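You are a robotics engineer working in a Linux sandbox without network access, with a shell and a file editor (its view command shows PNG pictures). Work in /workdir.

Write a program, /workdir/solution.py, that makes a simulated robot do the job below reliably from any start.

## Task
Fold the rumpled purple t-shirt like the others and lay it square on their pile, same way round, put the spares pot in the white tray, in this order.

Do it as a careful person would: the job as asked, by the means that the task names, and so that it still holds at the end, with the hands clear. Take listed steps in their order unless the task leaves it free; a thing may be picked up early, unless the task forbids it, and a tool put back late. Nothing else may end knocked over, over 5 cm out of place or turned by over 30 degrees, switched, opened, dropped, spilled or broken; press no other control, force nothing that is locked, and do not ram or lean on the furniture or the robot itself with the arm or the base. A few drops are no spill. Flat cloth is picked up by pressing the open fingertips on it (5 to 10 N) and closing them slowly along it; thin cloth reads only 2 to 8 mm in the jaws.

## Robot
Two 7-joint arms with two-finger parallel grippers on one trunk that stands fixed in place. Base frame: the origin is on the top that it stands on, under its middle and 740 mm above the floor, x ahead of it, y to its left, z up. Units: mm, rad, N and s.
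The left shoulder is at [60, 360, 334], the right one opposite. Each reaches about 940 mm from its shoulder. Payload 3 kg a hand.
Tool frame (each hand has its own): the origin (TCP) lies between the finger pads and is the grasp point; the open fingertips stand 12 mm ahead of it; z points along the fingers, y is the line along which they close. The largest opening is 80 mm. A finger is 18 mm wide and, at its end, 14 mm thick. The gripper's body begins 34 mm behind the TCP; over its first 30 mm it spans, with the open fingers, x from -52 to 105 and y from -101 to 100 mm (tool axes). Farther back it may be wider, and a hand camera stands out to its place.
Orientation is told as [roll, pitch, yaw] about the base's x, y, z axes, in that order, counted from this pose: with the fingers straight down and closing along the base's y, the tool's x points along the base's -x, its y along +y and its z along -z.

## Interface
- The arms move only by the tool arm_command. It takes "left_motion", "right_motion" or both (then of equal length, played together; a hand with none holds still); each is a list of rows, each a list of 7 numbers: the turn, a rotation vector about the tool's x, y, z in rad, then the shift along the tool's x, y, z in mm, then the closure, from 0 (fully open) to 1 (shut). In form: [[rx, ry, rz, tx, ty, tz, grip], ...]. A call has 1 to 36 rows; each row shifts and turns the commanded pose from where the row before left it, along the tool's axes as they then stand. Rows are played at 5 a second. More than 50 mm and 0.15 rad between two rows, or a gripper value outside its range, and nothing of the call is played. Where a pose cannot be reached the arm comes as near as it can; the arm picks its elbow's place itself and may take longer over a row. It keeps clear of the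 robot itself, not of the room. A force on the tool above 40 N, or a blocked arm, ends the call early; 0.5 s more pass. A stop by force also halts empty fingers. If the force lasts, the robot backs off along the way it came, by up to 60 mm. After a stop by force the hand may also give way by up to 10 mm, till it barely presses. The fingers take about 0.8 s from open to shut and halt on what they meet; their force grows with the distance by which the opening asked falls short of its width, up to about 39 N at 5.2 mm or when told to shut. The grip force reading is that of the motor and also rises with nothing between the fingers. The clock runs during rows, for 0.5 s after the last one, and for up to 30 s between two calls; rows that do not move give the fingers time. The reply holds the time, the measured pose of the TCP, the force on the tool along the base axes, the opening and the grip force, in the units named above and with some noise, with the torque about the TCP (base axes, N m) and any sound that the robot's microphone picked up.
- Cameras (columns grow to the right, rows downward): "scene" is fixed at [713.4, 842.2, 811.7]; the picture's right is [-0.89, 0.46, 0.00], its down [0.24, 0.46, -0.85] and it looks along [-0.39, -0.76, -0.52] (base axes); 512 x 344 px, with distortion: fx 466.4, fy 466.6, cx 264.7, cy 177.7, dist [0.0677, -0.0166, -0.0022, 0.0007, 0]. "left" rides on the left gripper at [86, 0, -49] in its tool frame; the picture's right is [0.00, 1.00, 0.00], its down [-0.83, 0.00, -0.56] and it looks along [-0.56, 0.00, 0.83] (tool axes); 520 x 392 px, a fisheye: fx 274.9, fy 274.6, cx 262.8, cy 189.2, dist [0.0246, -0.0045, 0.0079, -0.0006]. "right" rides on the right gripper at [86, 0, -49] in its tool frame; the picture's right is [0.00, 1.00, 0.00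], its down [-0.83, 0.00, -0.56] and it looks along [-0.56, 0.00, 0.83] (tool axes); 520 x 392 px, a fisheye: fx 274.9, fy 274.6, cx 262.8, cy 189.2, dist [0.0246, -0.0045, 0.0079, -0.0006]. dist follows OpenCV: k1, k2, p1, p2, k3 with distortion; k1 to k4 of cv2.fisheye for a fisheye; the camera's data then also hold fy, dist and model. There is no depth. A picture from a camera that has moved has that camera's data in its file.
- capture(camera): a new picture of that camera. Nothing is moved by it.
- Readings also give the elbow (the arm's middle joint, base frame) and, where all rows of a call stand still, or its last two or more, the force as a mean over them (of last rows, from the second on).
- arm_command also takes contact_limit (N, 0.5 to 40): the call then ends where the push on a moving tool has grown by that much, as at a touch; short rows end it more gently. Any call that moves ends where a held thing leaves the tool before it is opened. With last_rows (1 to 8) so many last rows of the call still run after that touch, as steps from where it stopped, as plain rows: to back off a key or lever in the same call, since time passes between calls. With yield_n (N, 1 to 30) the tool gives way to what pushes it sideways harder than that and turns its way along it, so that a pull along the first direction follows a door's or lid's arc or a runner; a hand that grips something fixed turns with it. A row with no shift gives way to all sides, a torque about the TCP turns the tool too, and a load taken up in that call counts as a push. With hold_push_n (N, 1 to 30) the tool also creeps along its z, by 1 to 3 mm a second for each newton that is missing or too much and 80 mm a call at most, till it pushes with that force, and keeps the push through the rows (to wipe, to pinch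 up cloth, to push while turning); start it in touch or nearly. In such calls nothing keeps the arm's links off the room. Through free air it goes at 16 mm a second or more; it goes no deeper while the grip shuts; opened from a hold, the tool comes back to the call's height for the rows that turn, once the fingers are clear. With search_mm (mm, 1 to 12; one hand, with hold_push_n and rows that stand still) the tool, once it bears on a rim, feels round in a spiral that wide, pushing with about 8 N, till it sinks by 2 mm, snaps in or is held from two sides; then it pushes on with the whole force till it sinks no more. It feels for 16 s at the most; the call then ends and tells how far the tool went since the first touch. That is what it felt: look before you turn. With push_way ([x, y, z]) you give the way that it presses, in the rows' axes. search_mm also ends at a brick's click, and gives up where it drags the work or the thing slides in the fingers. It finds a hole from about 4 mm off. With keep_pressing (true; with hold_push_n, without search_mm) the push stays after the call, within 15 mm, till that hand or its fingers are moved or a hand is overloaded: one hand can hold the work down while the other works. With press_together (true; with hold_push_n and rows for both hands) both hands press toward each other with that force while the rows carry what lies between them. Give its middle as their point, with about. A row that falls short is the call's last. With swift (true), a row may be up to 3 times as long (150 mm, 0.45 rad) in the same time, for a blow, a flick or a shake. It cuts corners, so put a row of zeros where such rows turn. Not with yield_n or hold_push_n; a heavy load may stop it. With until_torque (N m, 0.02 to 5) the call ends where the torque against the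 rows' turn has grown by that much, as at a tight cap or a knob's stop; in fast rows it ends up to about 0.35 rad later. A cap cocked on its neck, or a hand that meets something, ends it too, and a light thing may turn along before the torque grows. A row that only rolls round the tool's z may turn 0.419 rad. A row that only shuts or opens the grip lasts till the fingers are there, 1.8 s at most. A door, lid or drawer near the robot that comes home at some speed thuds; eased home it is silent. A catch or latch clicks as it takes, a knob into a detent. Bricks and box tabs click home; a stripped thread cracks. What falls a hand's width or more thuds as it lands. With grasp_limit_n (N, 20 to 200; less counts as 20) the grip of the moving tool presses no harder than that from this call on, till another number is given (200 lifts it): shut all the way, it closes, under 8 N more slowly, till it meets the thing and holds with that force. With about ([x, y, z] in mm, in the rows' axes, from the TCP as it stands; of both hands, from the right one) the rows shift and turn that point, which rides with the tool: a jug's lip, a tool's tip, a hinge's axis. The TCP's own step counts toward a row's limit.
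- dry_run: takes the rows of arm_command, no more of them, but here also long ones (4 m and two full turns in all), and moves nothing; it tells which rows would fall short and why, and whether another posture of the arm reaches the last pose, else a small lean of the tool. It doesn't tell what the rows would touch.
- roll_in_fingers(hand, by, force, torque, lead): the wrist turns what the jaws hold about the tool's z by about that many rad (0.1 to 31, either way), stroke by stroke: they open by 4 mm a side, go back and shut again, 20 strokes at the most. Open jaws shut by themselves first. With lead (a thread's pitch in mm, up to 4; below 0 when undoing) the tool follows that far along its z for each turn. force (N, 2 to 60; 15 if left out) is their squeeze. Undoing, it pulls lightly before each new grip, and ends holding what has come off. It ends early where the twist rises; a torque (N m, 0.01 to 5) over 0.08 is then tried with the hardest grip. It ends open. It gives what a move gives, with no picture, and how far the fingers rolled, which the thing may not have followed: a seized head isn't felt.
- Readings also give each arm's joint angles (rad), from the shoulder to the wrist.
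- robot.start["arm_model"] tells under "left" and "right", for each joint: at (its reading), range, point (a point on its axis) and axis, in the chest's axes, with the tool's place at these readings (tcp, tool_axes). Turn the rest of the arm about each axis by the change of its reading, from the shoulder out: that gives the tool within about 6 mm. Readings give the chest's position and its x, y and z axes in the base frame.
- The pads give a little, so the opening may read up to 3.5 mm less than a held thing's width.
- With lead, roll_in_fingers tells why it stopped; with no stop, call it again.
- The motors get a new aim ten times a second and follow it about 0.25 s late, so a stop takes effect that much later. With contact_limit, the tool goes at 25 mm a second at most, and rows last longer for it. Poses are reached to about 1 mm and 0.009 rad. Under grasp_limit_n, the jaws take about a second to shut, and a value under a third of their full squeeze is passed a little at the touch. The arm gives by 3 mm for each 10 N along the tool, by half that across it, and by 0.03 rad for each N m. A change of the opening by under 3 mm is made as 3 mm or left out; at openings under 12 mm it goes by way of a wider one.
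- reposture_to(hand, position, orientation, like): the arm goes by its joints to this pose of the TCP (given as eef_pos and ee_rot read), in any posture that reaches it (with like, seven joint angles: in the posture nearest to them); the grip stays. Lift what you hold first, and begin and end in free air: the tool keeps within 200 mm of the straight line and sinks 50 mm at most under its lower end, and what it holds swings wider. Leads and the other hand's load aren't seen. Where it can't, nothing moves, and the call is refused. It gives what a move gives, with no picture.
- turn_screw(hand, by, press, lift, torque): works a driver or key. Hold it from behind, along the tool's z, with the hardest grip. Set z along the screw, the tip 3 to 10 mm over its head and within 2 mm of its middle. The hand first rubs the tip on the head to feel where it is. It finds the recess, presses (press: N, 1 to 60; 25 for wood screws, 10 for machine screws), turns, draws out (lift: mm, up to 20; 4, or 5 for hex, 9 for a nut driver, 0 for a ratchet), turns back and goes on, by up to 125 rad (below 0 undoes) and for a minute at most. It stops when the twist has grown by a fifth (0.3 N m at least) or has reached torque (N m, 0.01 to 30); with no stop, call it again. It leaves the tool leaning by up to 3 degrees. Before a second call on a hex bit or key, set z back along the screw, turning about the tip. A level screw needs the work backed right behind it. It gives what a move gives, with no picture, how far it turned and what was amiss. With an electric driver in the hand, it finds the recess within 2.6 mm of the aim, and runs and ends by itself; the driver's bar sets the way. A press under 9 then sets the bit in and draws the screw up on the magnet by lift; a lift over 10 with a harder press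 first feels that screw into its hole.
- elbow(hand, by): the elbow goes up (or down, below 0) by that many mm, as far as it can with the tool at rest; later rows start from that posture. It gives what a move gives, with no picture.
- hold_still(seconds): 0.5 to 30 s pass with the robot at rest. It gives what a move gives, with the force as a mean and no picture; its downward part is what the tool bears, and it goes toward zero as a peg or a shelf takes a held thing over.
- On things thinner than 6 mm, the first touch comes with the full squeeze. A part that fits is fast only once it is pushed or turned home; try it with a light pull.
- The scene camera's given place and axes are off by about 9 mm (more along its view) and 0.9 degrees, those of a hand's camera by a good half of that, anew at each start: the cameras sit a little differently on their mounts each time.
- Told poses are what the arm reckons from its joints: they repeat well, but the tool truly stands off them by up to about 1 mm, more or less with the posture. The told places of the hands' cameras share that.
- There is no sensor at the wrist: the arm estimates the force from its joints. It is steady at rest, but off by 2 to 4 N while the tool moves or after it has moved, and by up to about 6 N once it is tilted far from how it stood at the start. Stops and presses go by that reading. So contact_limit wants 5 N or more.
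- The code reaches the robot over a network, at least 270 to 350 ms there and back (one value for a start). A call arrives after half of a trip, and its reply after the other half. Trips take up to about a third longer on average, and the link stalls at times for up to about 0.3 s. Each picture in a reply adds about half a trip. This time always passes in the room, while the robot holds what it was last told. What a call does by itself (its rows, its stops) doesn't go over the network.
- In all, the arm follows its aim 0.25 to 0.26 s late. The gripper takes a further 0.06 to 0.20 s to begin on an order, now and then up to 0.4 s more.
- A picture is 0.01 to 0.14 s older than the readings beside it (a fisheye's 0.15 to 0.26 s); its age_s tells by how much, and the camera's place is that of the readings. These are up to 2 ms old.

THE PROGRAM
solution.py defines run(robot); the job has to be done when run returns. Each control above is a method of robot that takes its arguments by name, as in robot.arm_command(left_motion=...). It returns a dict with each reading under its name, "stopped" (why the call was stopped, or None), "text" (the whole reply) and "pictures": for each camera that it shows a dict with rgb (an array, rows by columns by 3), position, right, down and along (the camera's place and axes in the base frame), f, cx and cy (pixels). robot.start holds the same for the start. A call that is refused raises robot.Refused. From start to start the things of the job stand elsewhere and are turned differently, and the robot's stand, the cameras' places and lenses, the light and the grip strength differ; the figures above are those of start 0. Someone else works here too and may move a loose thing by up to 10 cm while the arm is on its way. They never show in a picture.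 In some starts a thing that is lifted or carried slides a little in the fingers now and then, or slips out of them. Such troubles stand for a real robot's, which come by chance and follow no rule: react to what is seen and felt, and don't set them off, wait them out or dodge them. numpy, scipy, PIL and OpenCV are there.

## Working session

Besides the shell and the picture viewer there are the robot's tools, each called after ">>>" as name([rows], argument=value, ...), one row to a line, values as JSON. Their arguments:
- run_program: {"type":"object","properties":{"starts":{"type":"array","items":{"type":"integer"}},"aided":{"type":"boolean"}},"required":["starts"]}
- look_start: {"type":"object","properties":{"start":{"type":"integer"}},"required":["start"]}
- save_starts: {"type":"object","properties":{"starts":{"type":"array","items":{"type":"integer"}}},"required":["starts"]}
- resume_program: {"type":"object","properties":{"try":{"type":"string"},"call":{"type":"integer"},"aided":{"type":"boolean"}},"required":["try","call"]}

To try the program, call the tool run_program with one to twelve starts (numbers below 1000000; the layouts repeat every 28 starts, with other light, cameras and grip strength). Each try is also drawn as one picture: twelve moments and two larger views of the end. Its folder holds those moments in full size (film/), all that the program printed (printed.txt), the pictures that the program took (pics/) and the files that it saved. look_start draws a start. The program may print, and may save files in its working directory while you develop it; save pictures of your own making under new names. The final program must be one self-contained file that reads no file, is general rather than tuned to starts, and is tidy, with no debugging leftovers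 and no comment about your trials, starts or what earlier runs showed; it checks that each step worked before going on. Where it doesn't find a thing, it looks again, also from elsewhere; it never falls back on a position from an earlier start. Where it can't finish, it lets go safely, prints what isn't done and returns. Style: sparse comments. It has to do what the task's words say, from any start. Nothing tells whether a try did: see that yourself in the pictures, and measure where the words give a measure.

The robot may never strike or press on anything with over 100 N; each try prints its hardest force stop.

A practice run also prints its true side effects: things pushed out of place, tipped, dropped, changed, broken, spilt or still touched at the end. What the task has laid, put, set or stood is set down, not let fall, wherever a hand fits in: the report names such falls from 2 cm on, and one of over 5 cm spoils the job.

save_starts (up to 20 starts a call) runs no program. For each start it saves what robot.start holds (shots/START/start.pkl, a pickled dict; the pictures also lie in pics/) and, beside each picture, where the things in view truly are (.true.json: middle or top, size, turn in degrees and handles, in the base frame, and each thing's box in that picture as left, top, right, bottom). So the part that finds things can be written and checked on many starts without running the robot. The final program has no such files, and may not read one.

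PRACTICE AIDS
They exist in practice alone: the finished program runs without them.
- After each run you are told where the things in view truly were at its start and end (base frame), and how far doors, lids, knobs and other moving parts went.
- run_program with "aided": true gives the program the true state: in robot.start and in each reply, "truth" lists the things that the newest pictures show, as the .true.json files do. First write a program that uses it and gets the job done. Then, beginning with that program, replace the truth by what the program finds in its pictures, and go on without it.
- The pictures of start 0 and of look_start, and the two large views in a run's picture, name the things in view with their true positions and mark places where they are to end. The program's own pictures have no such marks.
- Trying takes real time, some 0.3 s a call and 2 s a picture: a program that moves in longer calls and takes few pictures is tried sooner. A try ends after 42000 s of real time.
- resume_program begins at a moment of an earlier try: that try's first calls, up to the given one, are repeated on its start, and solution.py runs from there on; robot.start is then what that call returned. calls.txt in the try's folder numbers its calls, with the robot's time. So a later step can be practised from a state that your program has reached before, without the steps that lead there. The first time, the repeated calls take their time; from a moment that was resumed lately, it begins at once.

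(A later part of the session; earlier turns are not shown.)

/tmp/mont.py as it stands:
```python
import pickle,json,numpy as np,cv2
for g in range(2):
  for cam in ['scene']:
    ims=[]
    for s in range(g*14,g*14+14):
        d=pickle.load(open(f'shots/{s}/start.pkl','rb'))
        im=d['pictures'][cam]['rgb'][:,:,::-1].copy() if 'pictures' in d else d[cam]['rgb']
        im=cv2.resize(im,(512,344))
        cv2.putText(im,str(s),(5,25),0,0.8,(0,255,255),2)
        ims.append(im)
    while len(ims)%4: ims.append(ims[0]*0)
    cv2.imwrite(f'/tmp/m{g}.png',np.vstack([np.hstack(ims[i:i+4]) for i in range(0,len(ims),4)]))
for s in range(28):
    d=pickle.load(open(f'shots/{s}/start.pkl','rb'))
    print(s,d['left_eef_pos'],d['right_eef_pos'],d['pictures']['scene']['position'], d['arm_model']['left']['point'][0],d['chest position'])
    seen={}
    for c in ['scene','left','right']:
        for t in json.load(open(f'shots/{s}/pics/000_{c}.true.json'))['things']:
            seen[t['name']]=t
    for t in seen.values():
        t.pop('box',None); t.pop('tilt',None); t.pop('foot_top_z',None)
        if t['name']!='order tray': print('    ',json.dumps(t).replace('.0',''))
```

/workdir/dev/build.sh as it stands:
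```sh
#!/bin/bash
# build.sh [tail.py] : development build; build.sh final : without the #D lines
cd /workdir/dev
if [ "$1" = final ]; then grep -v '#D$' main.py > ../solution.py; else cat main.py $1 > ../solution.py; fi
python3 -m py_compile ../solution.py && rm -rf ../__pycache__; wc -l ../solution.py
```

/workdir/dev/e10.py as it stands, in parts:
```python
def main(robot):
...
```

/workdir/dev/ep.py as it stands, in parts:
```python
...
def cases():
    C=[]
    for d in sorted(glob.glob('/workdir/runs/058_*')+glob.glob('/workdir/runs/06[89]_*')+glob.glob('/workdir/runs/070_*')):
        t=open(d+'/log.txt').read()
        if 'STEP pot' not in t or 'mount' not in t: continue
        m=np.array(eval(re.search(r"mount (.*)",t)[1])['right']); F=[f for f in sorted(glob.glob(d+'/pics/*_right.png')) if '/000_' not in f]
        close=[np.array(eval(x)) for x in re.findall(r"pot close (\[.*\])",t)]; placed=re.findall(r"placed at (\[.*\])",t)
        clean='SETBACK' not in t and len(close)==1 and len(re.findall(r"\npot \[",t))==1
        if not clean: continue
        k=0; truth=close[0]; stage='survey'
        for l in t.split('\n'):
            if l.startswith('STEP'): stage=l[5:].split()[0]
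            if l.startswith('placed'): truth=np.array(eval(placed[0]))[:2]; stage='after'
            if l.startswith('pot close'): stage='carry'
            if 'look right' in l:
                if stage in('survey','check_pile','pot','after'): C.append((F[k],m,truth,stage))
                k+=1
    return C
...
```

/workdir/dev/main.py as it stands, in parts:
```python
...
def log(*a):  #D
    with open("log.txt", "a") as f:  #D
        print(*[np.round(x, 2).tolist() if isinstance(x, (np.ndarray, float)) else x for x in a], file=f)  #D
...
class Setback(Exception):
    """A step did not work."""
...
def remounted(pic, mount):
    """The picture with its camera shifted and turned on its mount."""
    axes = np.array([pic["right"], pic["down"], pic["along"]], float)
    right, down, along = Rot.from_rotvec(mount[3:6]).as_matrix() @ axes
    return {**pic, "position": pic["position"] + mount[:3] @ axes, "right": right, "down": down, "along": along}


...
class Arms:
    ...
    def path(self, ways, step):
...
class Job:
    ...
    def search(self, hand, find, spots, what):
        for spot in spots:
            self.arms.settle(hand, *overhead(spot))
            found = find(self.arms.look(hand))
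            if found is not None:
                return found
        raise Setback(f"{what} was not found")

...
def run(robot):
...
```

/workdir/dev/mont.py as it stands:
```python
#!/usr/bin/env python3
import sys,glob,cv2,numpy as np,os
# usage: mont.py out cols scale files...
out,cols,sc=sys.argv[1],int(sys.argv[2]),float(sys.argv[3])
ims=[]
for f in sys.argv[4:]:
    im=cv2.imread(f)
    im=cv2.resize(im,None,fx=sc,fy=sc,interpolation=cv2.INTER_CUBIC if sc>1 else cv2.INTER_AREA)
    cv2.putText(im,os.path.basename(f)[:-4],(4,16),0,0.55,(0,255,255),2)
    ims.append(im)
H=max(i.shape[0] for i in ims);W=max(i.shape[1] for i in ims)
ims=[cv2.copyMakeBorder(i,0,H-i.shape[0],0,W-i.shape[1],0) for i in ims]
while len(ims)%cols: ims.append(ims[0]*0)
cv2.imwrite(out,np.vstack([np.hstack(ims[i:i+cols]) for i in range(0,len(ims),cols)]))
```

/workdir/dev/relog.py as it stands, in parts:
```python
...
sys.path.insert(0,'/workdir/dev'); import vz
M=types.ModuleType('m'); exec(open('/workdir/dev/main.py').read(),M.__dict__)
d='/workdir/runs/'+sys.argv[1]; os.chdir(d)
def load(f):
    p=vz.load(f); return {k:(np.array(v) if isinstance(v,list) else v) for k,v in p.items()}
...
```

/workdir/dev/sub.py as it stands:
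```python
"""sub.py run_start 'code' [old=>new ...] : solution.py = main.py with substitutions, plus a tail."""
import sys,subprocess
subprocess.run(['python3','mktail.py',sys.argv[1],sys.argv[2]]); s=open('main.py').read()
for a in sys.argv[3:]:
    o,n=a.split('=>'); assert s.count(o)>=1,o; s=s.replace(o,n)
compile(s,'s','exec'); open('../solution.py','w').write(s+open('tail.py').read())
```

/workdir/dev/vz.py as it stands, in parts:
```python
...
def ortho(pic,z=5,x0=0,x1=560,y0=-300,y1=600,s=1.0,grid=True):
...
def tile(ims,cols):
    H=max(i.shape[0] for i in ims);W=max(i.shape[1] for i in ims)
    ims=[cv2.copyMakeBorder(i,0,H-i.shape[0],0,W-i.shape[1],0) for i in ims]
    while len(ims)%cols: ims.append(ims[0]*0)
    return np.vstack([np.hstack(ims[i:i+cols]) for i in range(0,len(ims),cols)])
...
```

View /tmp/m.png

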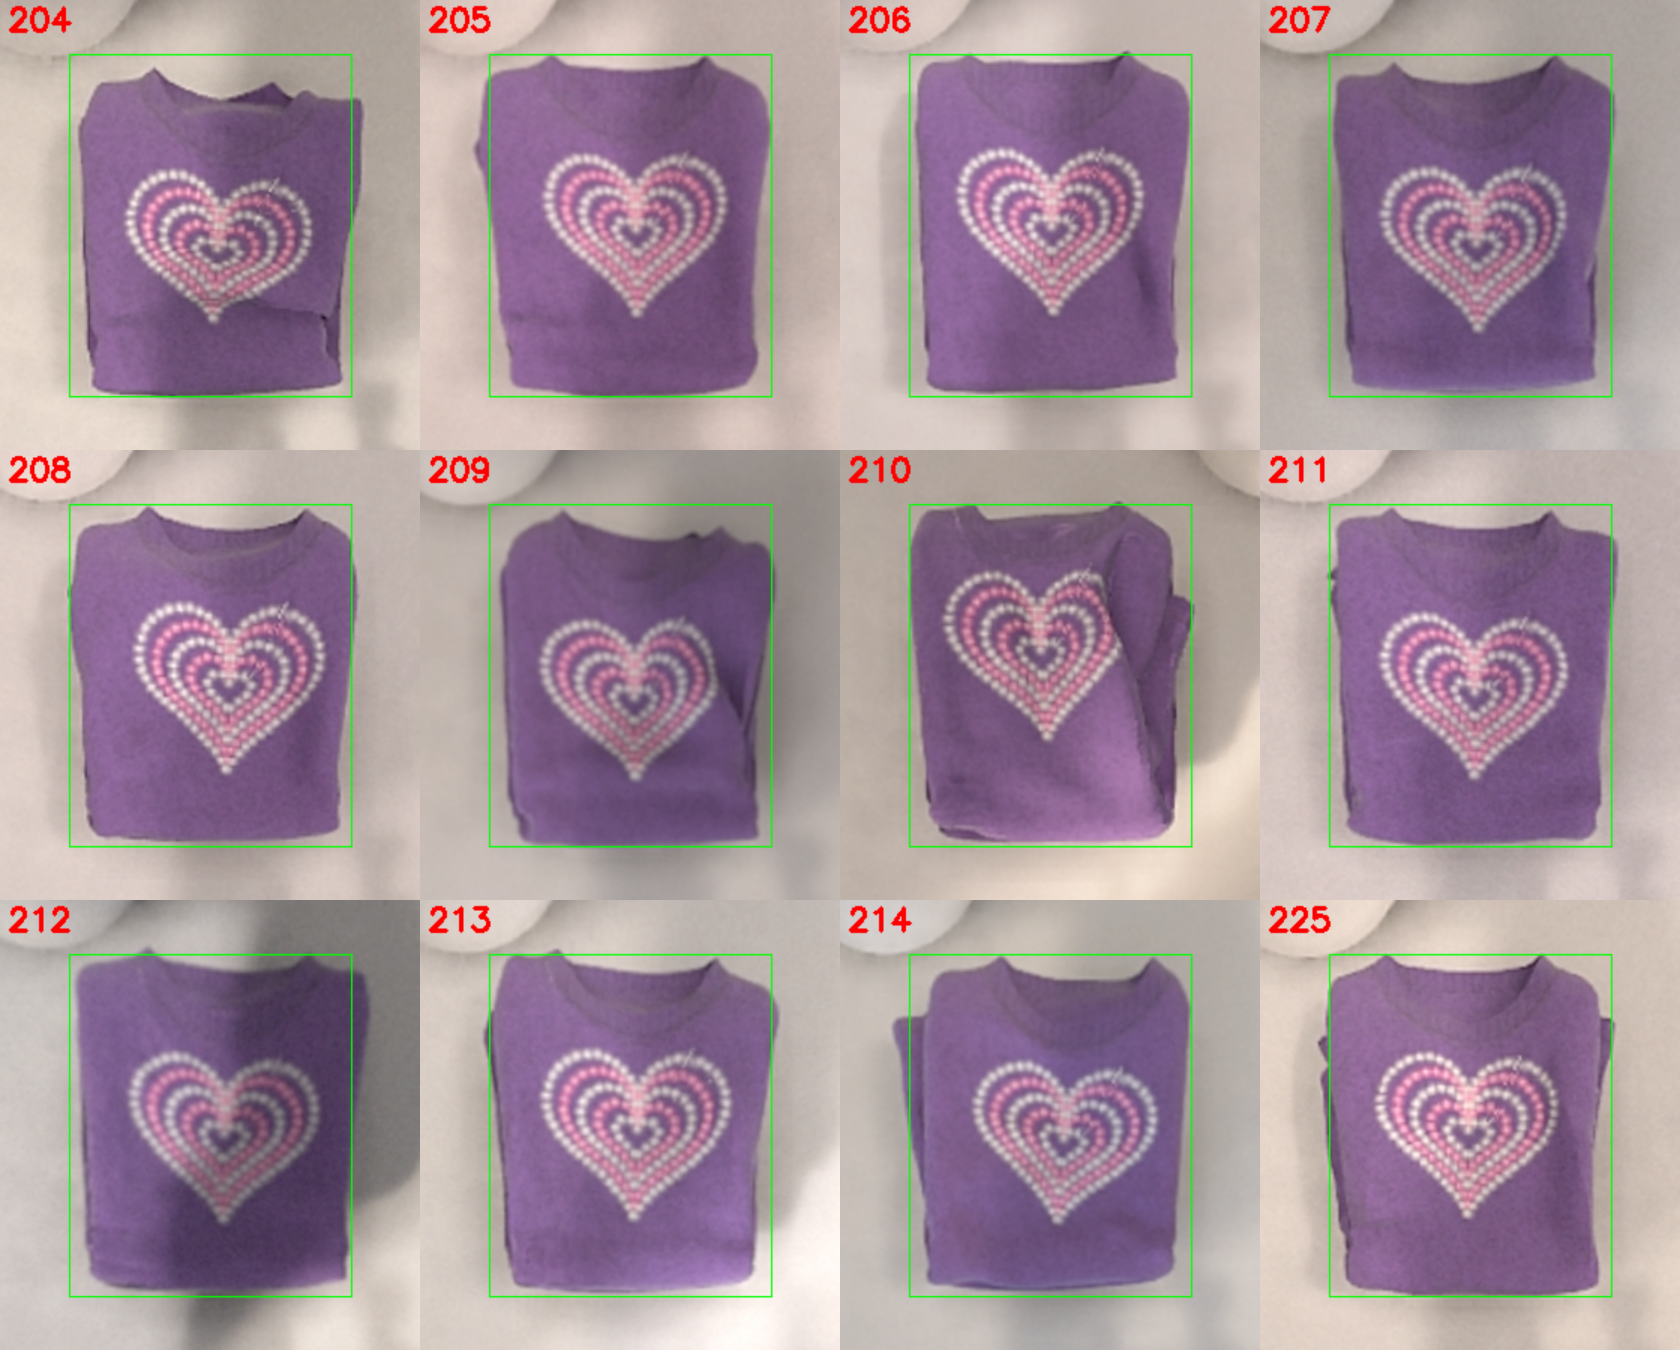

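```bash
cd /workdir && dev/build.sh final && cp solution.py dev/solution_094.py && python3 dev/fin.py 094 204 209 210 214 && for n in 204 209 210 214; do echo == $n; grep -E "^(shirt|far fold|strip|hem grips|packet|hang lead|final)" runs/094_start$n/log.txt | cut -c1-220; done; python3 dev/mont.py /tmp/a.png 4 0.9 $(for n in 204 209 210 214 206 211 212 207; do ls runs/094_start$n/pics/*_left.png | tail -2 | head -1; done)
```

```text
1096 ../solution.py
== 204
shirt neck [380.87, 364.53] hem [479.0, -70.0] diag 445.48 axis 83.92 near v [-83, -89, -86, -79, -76, -86, -85]
far fold 65.29 79.24 release -108.16 -52.88
strip [340.61, -0.3] 83.6 hem -45.6 -60.21 top 371.0 sides [(-77, 76), (-82, 83), (-81, 85), (-75, 86), (-74, 84), (-84, 84), (-84, 84)]
hem grips {'right': np.float64(-58.37657549039058), 'left': np.float64(69.66386953682412)} {'left': np.float64(-34.61720346642371), 'right': np.float64(-38.6035594231625)}
packet [363.23, 155.79] length 227.36 extent 0.0 211.38 sides [(-86, 86), (-86, 85), (-86, 82), (-88, 81), (-90, 80), (-78, 79)]
hang lead 2.66 rise 0.0 corner 92.26 short -1.28 spread 59.98
final [280.5, 490.13] [1.0, -0.03] 218.77 189.86 from [280.06, 483.19] heart 0.42
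== 209
shirt neck [377.96, 364.5] hem [459.0, -70.0] diag 441.99 axis 81.75 near v [-83, -83, -82, -78, -76, -87, -91]
far fold 69.4 77.0 release -102.79 -60.64
strip [329.01, -0.48] 83.6 hem -44.91 -59.84 top 368.38 sides [(-84, 84), (-82, 84), (-79, 83), (-75, 84), (-71, 85), (-85, 84), (-84, 86)]
hem grips {'right': np.float64(-54.40162660398698), 'left': np.float64(75.59837339601302)} {'left': np.float64(-35.024289356136606), 'right': np.float64(-37.91169615683533)}
packet [354.39, 147.8] length 232.2 extent 0.0 212.56 sides [(-84, 82), (-84, 83), (-86, 81), (-91, 78), (-94, 76), (-89, 72)]
hang lead -6.94 rise 3.43 corner 79.29 short 9.86 spread 58.15
final [280.01, 484.64] [1.0, -0.07] 223.07 184.67 from [279.72, 485.07] heart -0.61
== 210
shirt neck [380.94, 60.14] hem [466.0, -379.0] diag 447.3 axis 82.15 near v [-84, -86, -84, -79, -82, -90, -91]
far fold 66.93 77.0 release -106.43 -65.77
strip [328.25, -306.02] 84.18 hem -47.66 -59.98 top 370.47 sides [(-78, 77), (-79, 79), (-75, 81), (-70, 84), (-68, 83), (-87, 87), (-77, 88)]
hem grips {'left': np.float64(-53.71858439153169), 'right': np.float64(69.58627058584246)} {'left': np.float64(-40.323900916882984), 'right': np.float64(-37.518299266551786)}
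packet [354.38, -153.29] length 229.88 extent -0.0 225.32 sides [(-82, 82), (-83, 79), (-85, 78), (-96, 78), (-93, 76), (-92, 74)]
hang lead -0.11 rise 10.0 corner 64.81 short 24.19 spread 58
final [272.5, 186.0] [1.0, 0.0] 227.0 190.0 from [277.37, 183.21] heart 11.58
== 214
shirt neck [360.85, 365.78] hem [473.0, -63.0] diag 443.2 axis 85.85 near v [-84, -91, -89, -84, -75, -81, -79]
far fold 63.91 82.85 release -108.7 -47.75
strip [332.35, 3.81] 85.09 hem -49.77 -60.14 top 366.51 sides [(-76, 79), (-82, 82), (-83, 81), (-80, 84), (-74, 83), (-83, 83), (-80, 82)]
hem grips {'right': np.float64(-57.73604660100318), 'left': np.float64(71.97163983147142)} {'left': np.float64(-38.31931281026474), 'right': np.float64(-40.444910058285096)}
packet [352.67, 157.83] length 225.31 extent 0.0 210.4 sides [(-84, 84), (-83, 82), (-87, 80), (-88, 77), (-89, 75), (-89, 75)]
hang lead 3.8 rise 0.0 corner 88.76 short 0.53 spread 58.29
final [273.86, 477.66] [1.0, -0.02] 222.69 197.85 from [278.11, 481.44] heart -16.77
```

View /tmp/m.png

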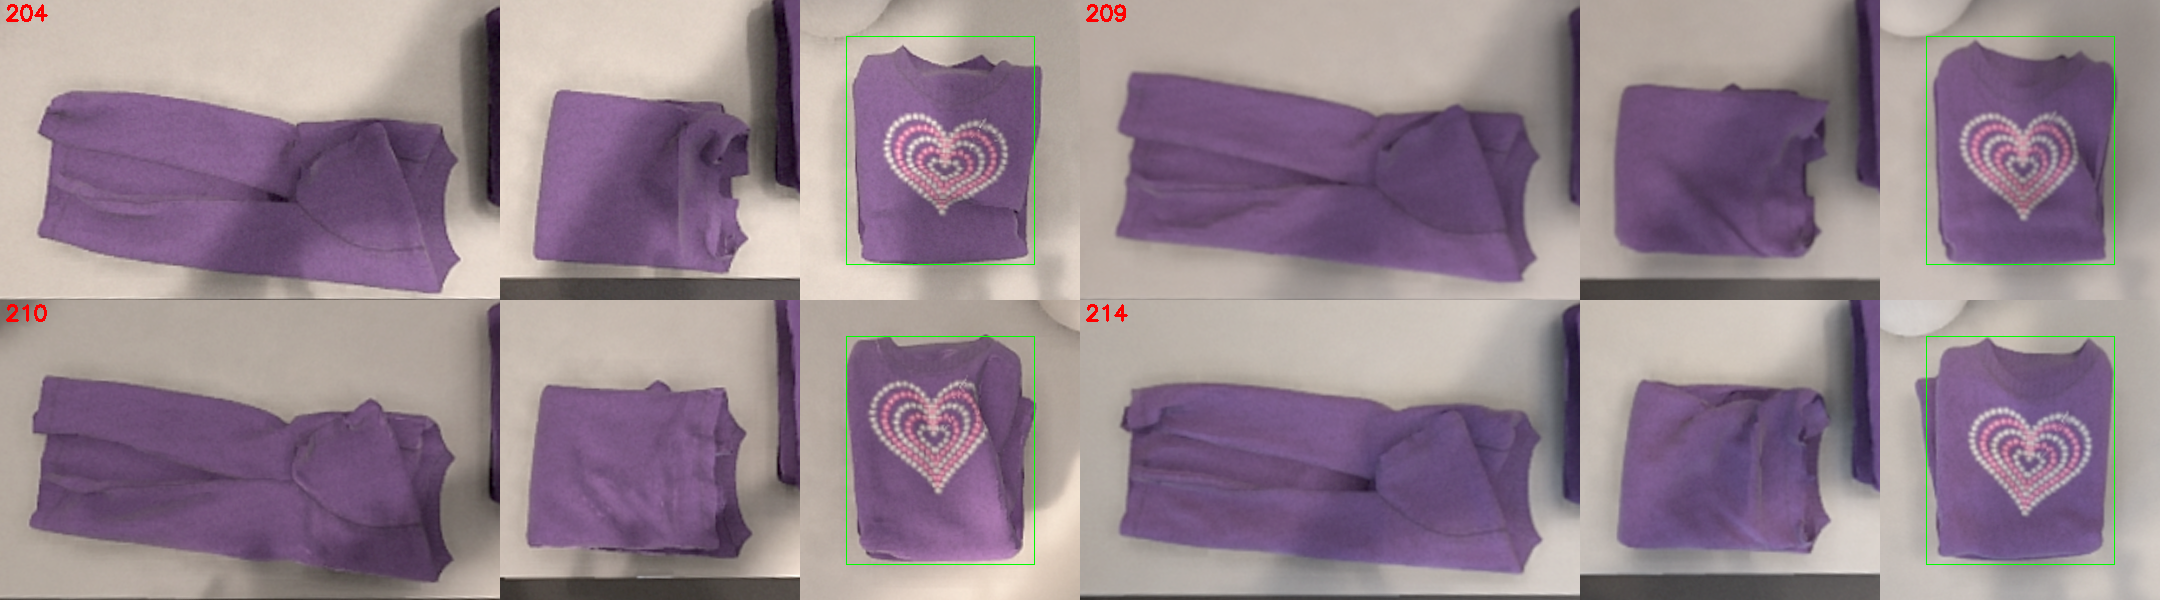

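View /tmp/a.png

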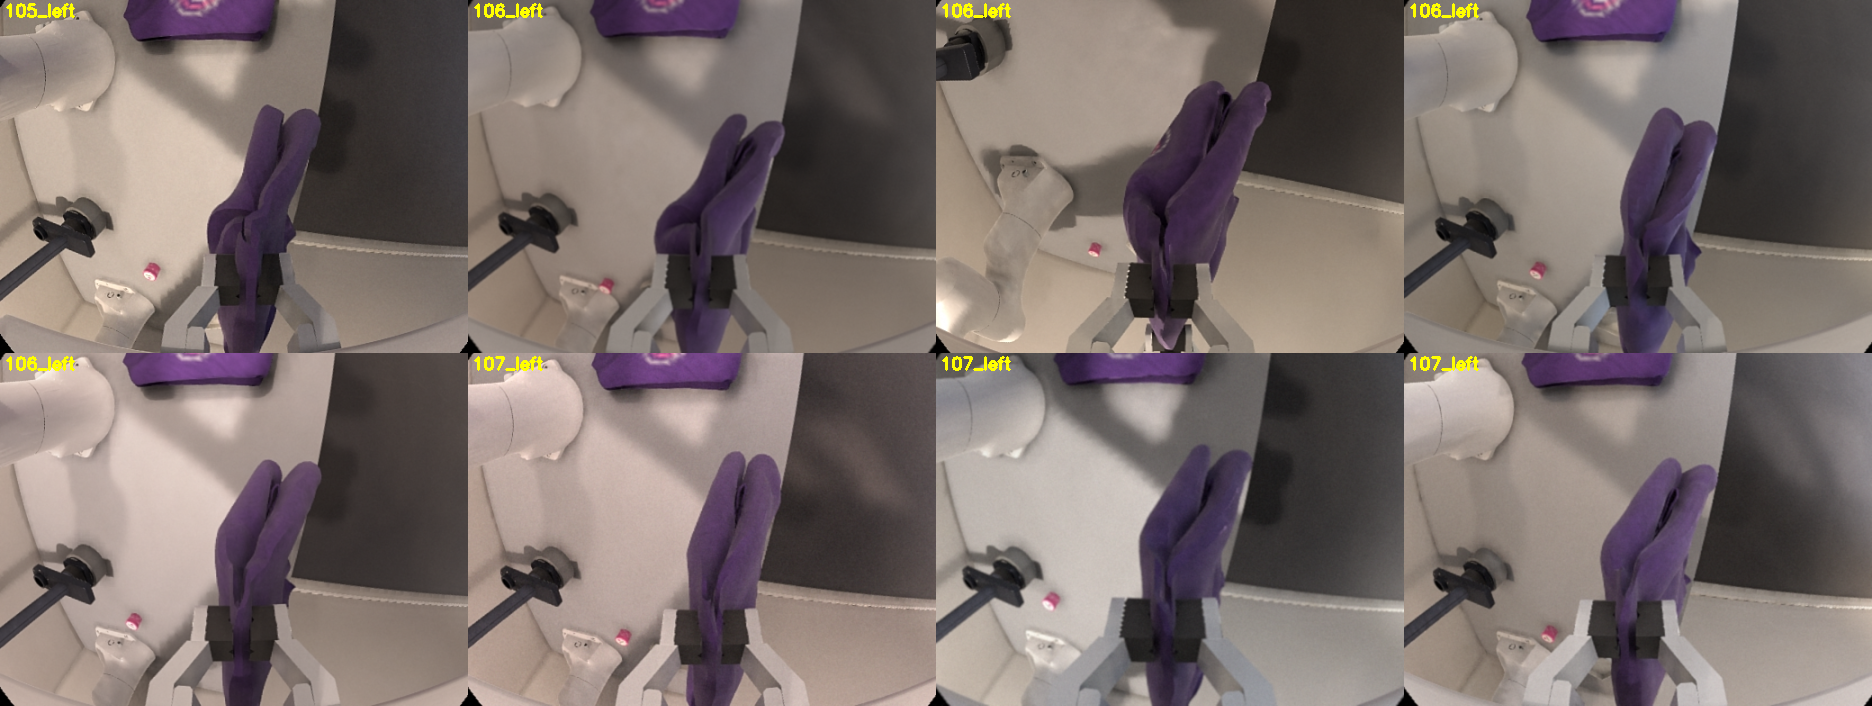

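```bash
cd /workdir && wc dev/exp.txt && tail -60 dev/exp.txt | cut -c1-220; cat dev/var.sh dev/var2.sh dev/lp.sh dev/lr.sh dev/lv.sh 2>/dev/null | cut -c1-250; grep -n "" runs/094_start204/calls.txt | sed -n 66,84p
```

```text
  17  244 1650 dev/exp.txt
packet = Frame([349.7, 271.05], job.axis); fold, middle = -95.4, -2.0
def pair(centre, z, along, lean_l, lean_r, pitch=0, closure=None, spread=SP, dz=0):
    f = Frame(centre, along); P = turn(np.cross(UP, [*f.U, 0]), pitch)
    return {"left": (f.at(0, -spread, z + dz / 2), P @ leaning(-f.V, lean_l), closure), "right": (f.at(0, spread, z - dz / 2), P @ leaning(f.V, lean_r), closure)}
grip = packet.at(fold + AT, middle); over = pair(grip, 80, packet.U, -14, 35, -8, 0.4)
arms.settle("left", over["left"][0] + [40, 0, 60], over["left"][1]); arms.go(over)
arms.pinch({h: over[h][0][:2] for h in HANDS}, packet.U, ZZ, 22)
peek("left", "right")
def meas(tag, *cams):
    for c in cams or ["left"]: r = robot.capture(camera=c)
    t = [t for t in r["truth"] if t["name"] == "purple t-shirt"][0]
    a, b = arms.place("left"), arms.place("right"); d = unit((a - b) * [1, 1, 0]); m = (a + b) / 2
    log("MEAS", tag, "neck", float((t["neck"] - m) @ d), float(m[2] - t["neck"][2]), "hem", [round(float((c - m) @ d)) for c in t["own_corners"][:2]], [round(m[2] - c[2]) for c in t["own_corners"][:2]], "w", arms.width("
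arms.go(pair(grip + 30 * packet.U, 50, packet.U, -14, 35), pair(grip + 45 * packet.U + [40, 0], 150, heading(75), -14, 35), pair([410, 220], 285, heading(55), -14, 35), pair([400, 230], 300, heading(15), -14, 35), {"rows
c = [400, 230]
for tag, a in (("right20", (-8, 20, 10, None, SP, 0)), ("right20+15", (-8, 20, 10, None, SP, 15)), ("back+15", (-14, 35, 10, None, SP, 15))):
    arms.go(pair(c, 300, heading(5), *a), {"rows": 4}); meas(tag, "left", "right", "scene")
#!/bin/bash
# var.sh run_start axis 'release code' : far-flap release variant, then a look at the strip
python3 mktail.py $1 "V = heading($2 - 90); p0 = arms.place('right').copy()
def R(along, z, pitch, c, rows=1): return {'right': (np.array([*(p0[:2] - along * V), z]), tool(90, pitch), c), 'rows': rows}
$3
last = [-0.31, -0.85, -0.42]
arms.go({'left': (job.at(-31, -88, 220), pointing(last, spin=170), AJAR), 'right': (job.at(-41, -500, 140), tool(70, 10))})
arms.settle('right', job.at(-21, -660, 220), tool(20, 10))
log('STEP fold_in_half'); job.shirt_outline(-223, 8)" && ./build.sh tail.py
#!/bin/bash
# var2.sh run_start yaw du dv ajar over u_end [more code]: hem corner pinch variant
python3 mktail.py $1 "job.fold_far_side()
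log('STEP fold_in_half'); job.shirt_outline(-223, 8)
$8"
python3 - <<P
s=open('main.py').read()
for a,b in (("corner = hem + 14 * shirt.U - 8 * shirt.V","corner = hem + $3 * shirt.U - $4 * shirt.V"),
 ('"right": ([*corner, 90], tool(90))','"right": ([*corner, 90], tool($2), $5)'),
 ("np.array([*place, z]), 90, pitch, 60","np.array([*place, z]), $2, pitch, 60"),
 ("min(corner[0], self.edge - 3)","min(corner[0], self.edge + 3)"),
 ("shirt.at(-395, hem_fold - 24)","shirt.at($7, hem_fold - $6)")):
    assert s.count(a)==1,a
    s=s.replace(a,b)
open('../solution.py','w').write(s+open('tail.py').read())
P
#!/bin/bash
# lp.sh run_start [old=>new ...] : only the pinch of lay_on_pile and the first lift
r=$1; shift
python3 sub.py $r "job.measure_pile = lambda near: None; log('STEP lay_on_pile'); job.lay_on_pile()" '        rise, hanging = 0.0, Frame(pile.at(122, 255), heading(5))
=>        arms.go(pair(packet.at(middle + 30, 0, 70), packet.U, 0, lead, 90, closure=None, lean=LEAN)); self.peek("right"); return
' 'lead, 90, closure=AJAR)=>lead, 90, LEAN, closure=AJAR)' 'POT_MIDDLE, POT_GRIP = 17.0, 25.0=>POT_MIDDLE, POT_GRIP, LEAN = 17.0, 25.0, 40' "$@"
#!/bin/bash
# lr.sh run : grip widths and the true end of a lay_on_pile variant
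python3 - "$@" <<'P'
import sys,glob,re,numpy as np
for d in [x for a in sys.argv[1:] for x in sorted(glob.glob('/workdir/runs/%s_start*'%a))]:
    t=open(d+'/log.txt').read(); s=t[t.index('\npacket'):]; py=185 if float(re.search(r"side (\S+)",t)[1])<200 else 485
    L=re.findall(r"  ([lr]) n=(\d+) t=\S+ (\[.*?\]) off (\[.*?\]) w (\S+) F (\[.*?\])",s)[2:8]
    out=[d[-11:]]+['%s: dz %3.1f Fz %4.1f w %s'%(h,eval(l[0][3])[2],eval(l[0][5])[2],'>'.join(x[4] for x in l)) for h in 'lr' for l in [[x for x in L if x[0]==h]]]
    m='STEP check_pile' in t and re.search(r"look left (\[\(.*\)\])",t[t.index('STEP check_pile'):])
    if m:
        own,neck,c,top=eval(m[1])[0]; c=np.array(c)[:,:2]-[276,py]; c=c[np.argsort(np.arctan2(c[:,1],c[:,0]))].astype(int)
        f=re.search(r"final (\[.*?\]) \[.*?\] (\S+) (\S+)",t); h=re.search(r"rise (\S+) corner (\S+)",t)
        out+=[c.tolist(),'neck',int(neck[0]-276),int(neck[1]-py),'own',[int(py-p[1]) for p in own],'top',top,'rise',h[1],'seen',f and f.groups()[1:]]
    print(*out)
    if 'Error' in t or 'Setback' in t: print('   ',t.strip().split('\n')[-1])
P
#!/bin/bash
# lv.sh run_start [old=>new ...] : lay_on_pile variant, with the right hand's view after the first lift
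r=$1; shift
python3 sub.py $r "job.measure_pile = lambda near: None; log('STEP lay_on_pile'); job.lay_on_pile(); log('STEP check_pile'); job.check_pile()" '        corner = find_corner(=>        self.peek("right")
        corner = find_corner(' "$@"
66:66 175.8 s arm_command
67:67 178.7 s arm_command
68:68 184.7 s reposture_to
69:69 186.0 s arm_command
70:70 191.2 s reposture_to
71:71 192.7 s arm_command
72:72 193.2 s capture
73:73 196.1 s reposture_to
74:74 196.4 s capture
75:75 199.2 s reposture_to
76:76 200.7 s reposture_to
77:77 202.7 s arm_command
78:78 206.0 s arm_command
79:79 208.7 s arm_command
80:80 211.7 s arm_command
81:81 212.1 s capture
82:82 215.2 s arm_command
83:83 217.5 s arm_command
84:84 220.6 s arm_command
```

```bash
cd /workdir && python3 - <<'E'
import glob,cv2,numpy as np
ims=[]
for r in ('087','088','089','094'):
    for d in sorted(glob.glob('runs/%s_start*'%r)):
        F=sorted(glob.glob(d+'/pics/*_left.png'))
        if d.endswith('197'): ims.append(np.zeros((220,160,3),np.uint8)); continue
        a=cv2.imread(F[-2])[80:300,210:370]; a=np.clip((a/255.)**0.55*255,0,255).astype(np.uint8).copy()
        cv2.putText(a,d[-3:],(2,14),0,0.5,(0,0,255),1); ims.append(a)
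cv2.imwrite('/tmp/a.png',np.vstack([np.hstack(ims[i:i+12]) for i in range(0,48,12)]))
E
```

```text
(no output)
```

View /tmp/a.png

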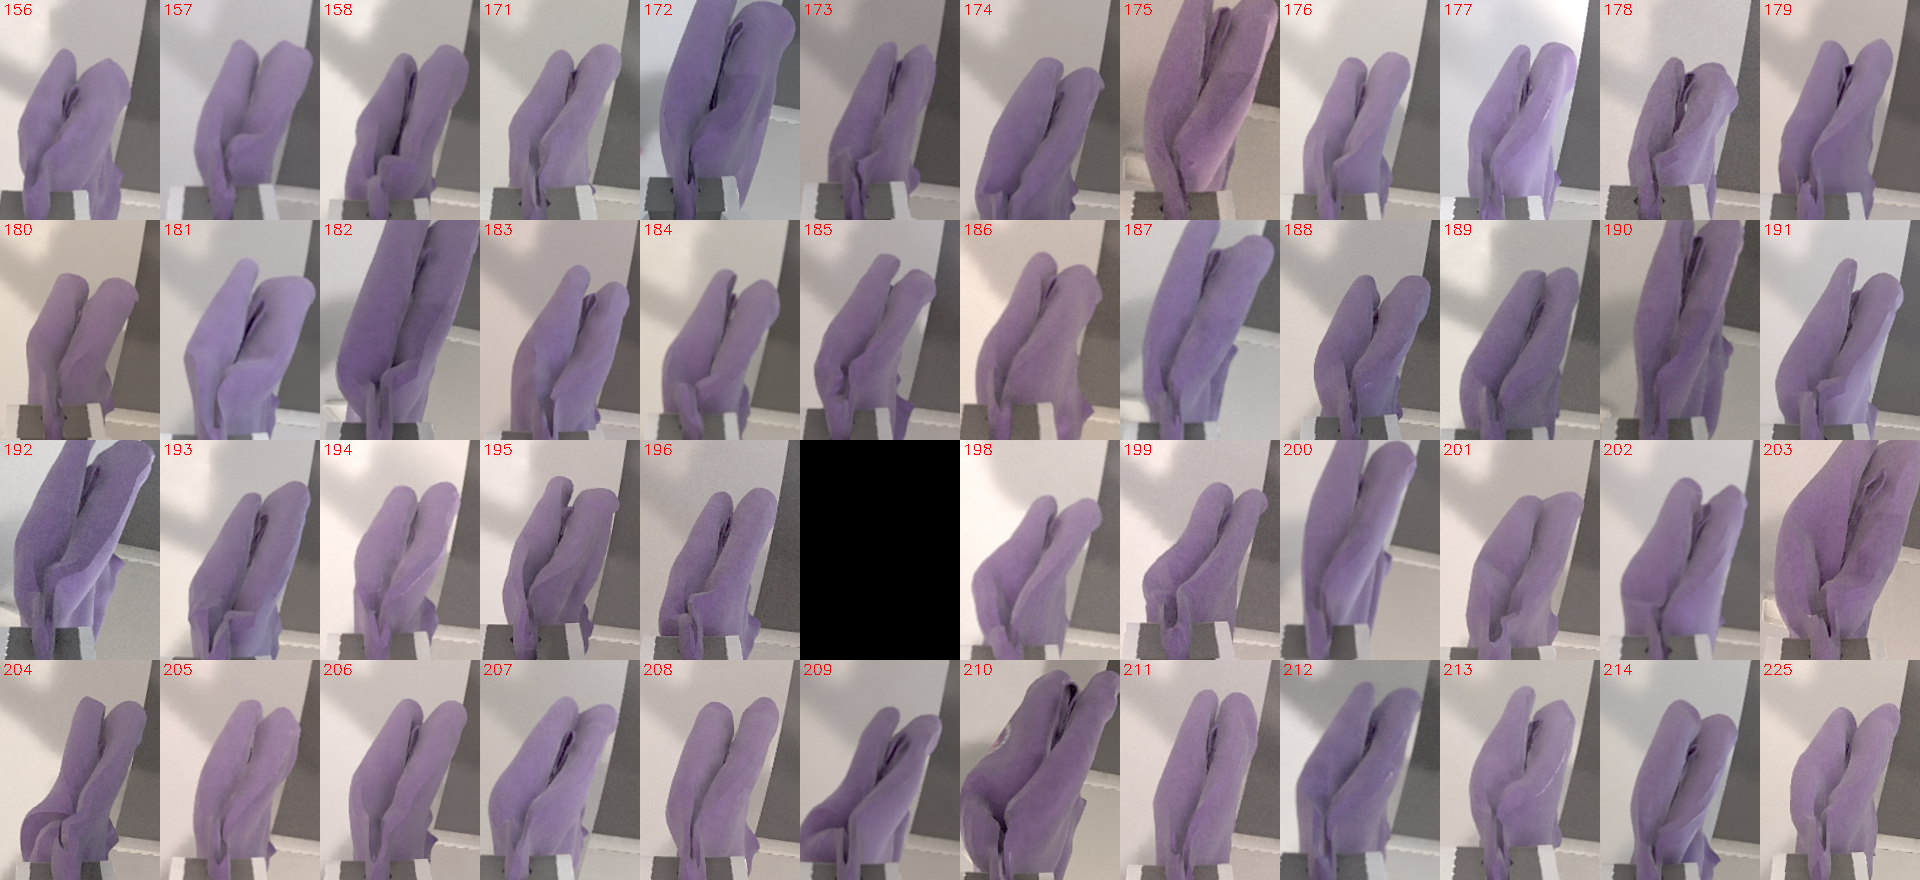

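```bash
cd /workdir/dev && cat sub.py; for n in 209 210 214; do grep -n "capture" ../runs/094_start$n/calls.txt | sed -n 20,26p | tr '\n' ';'; echo; done; for n in 204 209 210 205 206; do sed -n '/^packet/,/^hang lead/p' ../runs/094_start$n/log.txt | sed -n 4,9p | cut -c1-130; echo; done
python3 sub.py 094_start204 "job.measure_pile = lambda near: None; log('STEP lay_on_pile'); job.lay_on_pile(); log('STEP check_pile'); job.check_pile()" 'np.interp(reach, (330, 540), (-10, 9))=>np.interp(reach, (420, 540), (-10, 9))'
```

```text
"""sub.py run_start 'code' [old=>new ...] : solution.py = main.py with substitutions, plus a tail."""
import sys,subprocess
subprocess.run(['python3','mktail.py',sys.argv[1],sys.argv[2]]); s=open('main.py').read()
for a in sys.argv[3:]:
    o,n=a.split('=>'); assert s.count(o)>=1,o; s=s.replace(o,n)
compile(s,'s','exec'); open('../solution.py','w').write(s+open('tail.py').read())
72:72 195.6 s capture;74:74 198.6 s capture;81:81 214.5 s capture;89:89 231.8 s capture;91:91 233.7 s capture;93:93 235.9 s capture;95:95 237.8 s capture;
72:72 198.4 s capture;74:74 201.8 s capture;81:81 217.4 s capture;89:89 240.8 s capture;91:91 242.9 s capture;93:93 245.5 s capture;95:95 247.5 s capture;
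72:72 193.7 s capture;74:74 196.6 s capture;81:81 213.6 s capture;89:89 231.0 s capture;91:91 232.8 s capture;93:93 235.1 s capture;95:95 237.0 s capture;
  l n=6 t=202.7 [301.1, 172.0, 69.9] off [0.44, 0.14, -0.1] w 47.9 F [1.4, -0.1, 0.2] q [0.6, 0.0, 0.1, 2.9, -0.1, 0.4, 0.7]
  r n=6 t=202.7 [420.1, 156.6, 69.3] off [0.53, 0.75, -0.7] w 49.0 F [-0.4, -2.8, 0.8] q [0.7, 0.8, 0.2, 1.6, 0.5, 1.1, -2.6]
  l n=12 t=206.0 [304.8, 191.3, 20.3] off [1.69, -2.42, 3.8] w 7.6 F [0.3, -3.0, 12.5] q [0.7, 0.2, -0.1, 2.9, -0.3, 0.2, 0.8]
  r n=12 t=206.0 [422.9, 177.9, 21.0] off [0.88, 0.18, 4.5] w 7.6 F [-1.0, -6.6, 10.3] q [0.7, 0.9, 0.2, 1.5, 0.5, 1.1, -2.6]
  l n=8 t=208.7 [368.1, 257.7, 274.4] off [-0.1, -0.09, 0.04] w 7.2 F [0.8, -0.4, -1.5] q [0.2, -0.5, 0.0, 2.7, 0.1, 1.1, -0.4]
  r n=8 t=208.7 [466.7, 188.8, 274.9] off [0.23, -0.18, 0.54] w 7.2 F [-0.6, -2.3, -1.8] q [0.6, 0.7, 0.2, 1.3, 0.6, 1.5, -1.8]

  l n=6 t=205.2 [293.6, 161.1, 69.9] off [0.26, 0.09, -0.1] w 48.2 F [0.0, 0.4, 2.3] q [0.6, 0.0, 0.1, 2.9, -0.1, 0.4, 0.7]
  r n=6 t=205.2 [409.6, 155.6, 70.5] off [-0.08, 0.65, 0.5] w 47.4 F [-0.7, -1.8, 0.2] q [0.6, 0.8, 0.2, 1.7, 0.5, 1.1, -2.6]
  l n=12 t=208.4 [298.0, 179.4, 21.3] off [2.21, -3.47, 4.8] w 7.6 F [-1.2, -3.9, 15.1] q [0.7, 0.2, -0.1, 2.9, -0.2, 0.2, 0.8]
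  r n=12 t=208.4 [414.2, 176.8, 21.3] off [2.07, -0.02, 4.8] w 8.0 F [-0.9, -4.6, 14.4] q [0.7, 0.9, 0.2, 1.5, 0.5, 1.0, -2.6]
  l n=9 t=211.1 [371.9, 260.0, 279.9] off [0.46, 0.26, 0.7] w 6.9 F [0.0, -0.8, -0.5] q [0.3, -0.5, -0.0, 2.7, 0.1, 1.1, -0.4]
  r n=9 t=211.1 [467.1, 192.6, 279.4] off [0.4, -0.44, 0.2] w 7.4 F [-1.2, -0.5, -1.2] q [0.7, 0.7, 0.2, 1.3, 0.6, 1.5, -1.8]

  l n=6 t=207.8 [293.2, -139.1, 70.5] off [-0.26, 0.41, 0.5] w 47.9 F [-1.5, -0.4, 0.5] q [1.2, 0.5, 0.0, 2.2, -0.4, 0.6, 1.4]
  r n=6 t=207.8 [408.9, -151.2, 69.9] off [0.02, -0.04, -0.1] w 49.0 F [-1.5, 0.5, 1.9] q [0.2, 0.3, 0.2, 2.4, 0.4, 0.9, -3.0]
  l n=12 t=211.1 [295.9, -119.9, 19.8] off [0.2, -2.28, 3.3] w 7.1 F [0.1, -2.7, 7.5] q [1.2, 0.6, -0.0, 2.2, -0.4, 0.5, 1.4]
  r n=12 t=211.1 [413.3, -129.8, 20.8] off [2.19, -0.53, 4.3] w 8.5 F [-3.0, -4.1, 15.2] q [0.2, 0.5, 0.2, 2.3, 0.4, 0.8, -3.0]
  l n=9 t=213.9 [369.4, -41.6, 276.7] off [-0.31, 0.33, -0.18] w 6.7 F [0.2, -0.3, 0.2] q [0.8, -0.1, 0.1, 2.4, 0.2, 0.6, 0.1]
  r n=9 t=213.9 [464.5, -108.9, 277.2] off [-0.24, -0.44, 0.32] w 6.9 F [-1.7, 1.2, 0.4] q [0.2, 0.2, 0.2, 2.0, 0.5, 1.5, -2.3]

  l n=6 t=201.2 [293.4, 156.5, 70.0] off [0.43, 0.89, 0.0] w 48.3 F [-1.5, 0.8, 0.0] q [0.6, 0.0, 0.1, 2.9, -0.1, 0.4, 0.8]
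  r n=6 t=201.2 [408.1, 150.8, 69.8] off [-0.91, -0.38, -0.2] w 47.5 F [-0.9, 0.5, -0.9] q [0.6, 0.8, 0.2, 1.7, 0.5, 1.1, -2.6]
  l n=12 t=204.5 [296.0, 176.2, 19.6] off [1.18, -1.34, 3.1] w 7.1 F [0.7, -2.5, 9.1] q [0.7, 0.2, -0.1, 2.9, -0.2, 0.2, 0.8]
  r n=12 t=204.5 [412.2, 173.9, 21.7] off [1.34, 0.8, 5.2] w 7.8 F [-1.4, -5.2, 12.5] q [0.7, 0.9, 0.2, 1.5, 0.5, 1.0, -2.6]
  l n=9 t=207.9 [370.2, 255.5, 281.2] off [0.81, -0.66, -0.37] w 6.7 F [-2.6, -0.2, -0.7] q [0.3, -0.5, -0.0, 2.7, 0.1, 1.1, -0.4]
  r n=9 t=207.9 [464.2, 189.3, 281.8] off [-0.21, -0.33, 0.23] w 6.1 F [-1.8, -0.1, -0.9] q [0.7, 0.6, 0.1, 1.3, 0.6, 1.5, -1.8]

  l n=6 t=205.1 [297.6, 153.3, 70.2] off [0.21, -0.06, 0.2] w 48.0 F [0.8, 0.9, -0.5] q [0.6, 0.1, 0.1, 2.9, -0.2, 0.4, 0.8]
  r n=6 t=205.1 [415.3, 145.2, 69.8] off [-0.17, 0.42, -0.2] w 49.7 F [-1.7, -0.3, 3.2] q [0.6, 0.8, 0.2, 1.7, 0.5, 1.1, -2.6]
  l n=12 t=208.3 [302.2, 173.1, 20.2] off [2.17, -2.1, 3.7] w 7.0 F [2.2, -2.5, 10.7] q [0.7, 0.3, -0.1, 2.9, -0.2, 0.2, 0.8]
  r n=12 t=208.3 [419.9, 166.2, 21.0] off [1.8, -0.42, 4.5] w 6.5 F [-1.5, -4.3, 13.5] q [0.7, 0.9, 0.2, 1.6, 0.5, 1.0, -2.6]
  l n=9 t=211.0 [368.7, 258.4, 282.0] off [0.06, 0.05, -0.02] w 6.5 F [1.0, -0.6, -0.9] q [0.3, -0.5, -0.0, 2.7, 0.1, 1.1, -0.4]
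  r n=9 t=211.0 [465.5, 190.3, 281.7] off [-0.0, -0.23, -0.32] w 6.3 F [-1.7, -0.8, 0.8] q [0.7, 0.7, 0.1, 1.3, 0.6, 1.5, -1.8]
```

>>> resume_program(try="094_start204", call=73)

```text
start 204: the program ran to its end; ended at 236 s after 20 calls; force stops 0; side effects: none; picture: runs/095_start204/film.png
truly, at the start (base frame, mm): purple t-shirt middle [214.0, 146.0, 22.0], its own corners (two of the hem, then the upper outer ends) [[255.0, 184.0, 3.0], [212.0, 139.0, 2.0], [164.0, 195.0, 1.0], [291.0, 50.0, 2.0]], the middle of its top edge [181.0, 99.0, 2.0], 22% lying open; spares pot middle [166.0, -131.0, 17.0], turned 176.0 degrees; order tray top [312.0, -290.0, 4.0], turned 127.0 degrees; white tray middle [312.0, -290.0, 11.0], turned 127.0 degrees
truly, at the end (base frame, mm): purple t-shirt middle [286.0, 489.0, 56.0], its own corners (two of the hem, then the upper outer ends) [[206.0, 453.0, 59.0], [206.0, 528.0, 46.0], [234.0, 439.0, 68.0], [247.0, 548.0, 61.0]], the middle of its top edge [187.0, 498.0, 43.0], 25% lying open; spares pot middle [166.0, -131.0, 17.0], turned 176.0 degrees; order tray top [312.0, -290.0, 4.0], turned 127.0 degrees; folded purple t-shirt middle [275.0, 485.0, 31.0], turned 91.0 degrees; folded purple t-shirt middle [265.0, 481.0, 10.0], turned 89.0 degrees; white tray middle [312.0, -290.0, 11.0], turned 127.0 degrees
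```

```bash
cd /workdir/dev && python3 sub.py 094_start204 "job.measure_pile = lambda near: None; log('STEP lay_on_pile'); job.lay_on_pile(); log('STEP check_pile'); job.check_pile()"
```

```text
(no output)
```

>>> resume_program(try="094_start204", call=73)

```text
start 204: the program ran to its end; ended at 238 s after 20 calls; force stops 0; side effects: none; picture: runs/096_start204/film.png
truly, at the start (base frame, mm): purple t-shirt middle [214.0, 146.0, 22.0], its own corners (two of the hem, then the upper outer ends) [[255.0, 184.0, 3.0], [212.0, 139.0, 2.0], [164.0, 195.0, 1.0], [291.0, 50.0, 2.0]], the middle of its top edge [181.0, 99.0, 2.0], 22% lying open; spares pot middle [166.0, -131.0, 17.0], turned 176.0 degrees; order tray top [312.0, -290.0, 4.0], turned 127.0 degrees; white tray middle [312.0, -290.0, 11.0], turned 127.0 degrees
truly, at the end (base frame, mm): purple t-shirt middle [284.0, 488.0, 54.0], its own corners (two of the hem, then the upper outer ends) [[186.0, 445.0, 48.0], [195.0, 526.0, 54.0], [230.0, 440.0, 60.0], [240.0, 548.0, 51.0]], the middle of its top edge [176.0, 497.0, 43.0], 26% lying open; spares pot middle [166.0, -131.0, 17.0], turned 176.0 degrees; order tray top [312.0, -290.0, 4.0], turned 127.0 degrees; folded purple t-shirt middle [275.0, 485.0, 31.0], turned 91.0 degrees; folded purple t-shirt middle [265.0, 481.0, 10.0], turned 89.0 degrees; white tray middle [312.0, -290.0, 11.0], turned 127.0 degrees
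```

```bash
cd /workdir/dev && cat > hv.py <<'E'
"""hv.py run... : hanging view and finished pile of lay_on_pile replays."""
import sys,glob,re,types,numpy as np,cv2
sys.path.insert(0,'/workdir/dev'); import vz
M=types.ModuleType('m'); exec(open('/workdir/dev/main.py').read(),M.__dict__); M.log=lambda *a:None
ims=[]
for d in [x for a in sys.argv[1:] for x in sorted(glob.glob('/workdir/runs/%s_start*'%a))]:
    t=open(d+'/log.txt').read(); m=np.array(eval(re.search(r"mount (.*)",t)[1])['left']); py=185 if float(re.search(r"side (\S+)",t)[1])<200 else 485
    F=sorted(glob.glob(d+'/pics/*_left.png')); p={k:(np.array(v) if isinstance(v,list) else v) for k,v in vz.load(F[-1]).items()}
    im=vz.ortho(M.remounted(p,m),55,135,415,py-125,py+125,1.0,grid=False); im=np.clip((im/255.)**0.7*255,0,255).astype(np.uint8)
    cv2.rectangle(im,(125-94,275-114-135),(125+94,275+114-135),(0,255,0),1)
    a=cv2.imread(F[-2])[40:320,200:370]; a=np.clip((a/255.)**0.55*255,0,255).astype(np.uint8)
    r=np.hstack([a,im]); cv2.putText(r,d.split('/')[-1].replace('start',''),(2,16),0,0.6,(0,0,255),2); ims.append(r)
    g=re.findall(r"(hang lead.*|final.*|\w*Error.*|.*Setback.*|.*leant.*|EMPTY.*)",t); print(d[-12:],*[x[:90] for x in g])
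cv2.imwrite('/tmp/m.png',vz.tile(ims,4))
E
python3 hv.py 095 096
```

```text
095_start204 hang lead 2.77 rise 0.0 corner 93.9 short -2.93 spread 59.98 final [279.0, 492.0] [1.0, 0.0] 218.0 190.0 from [280.06, 483.19] heart 2.05
096_start204 hang lead 2.65 rise 0.0 corner 93.28 short -2.23 spread 60.05 final [276.5, 493.0] [1.0, 0.0] 221.0 192.0 from [280.06, 483.19] heart 3.68
```

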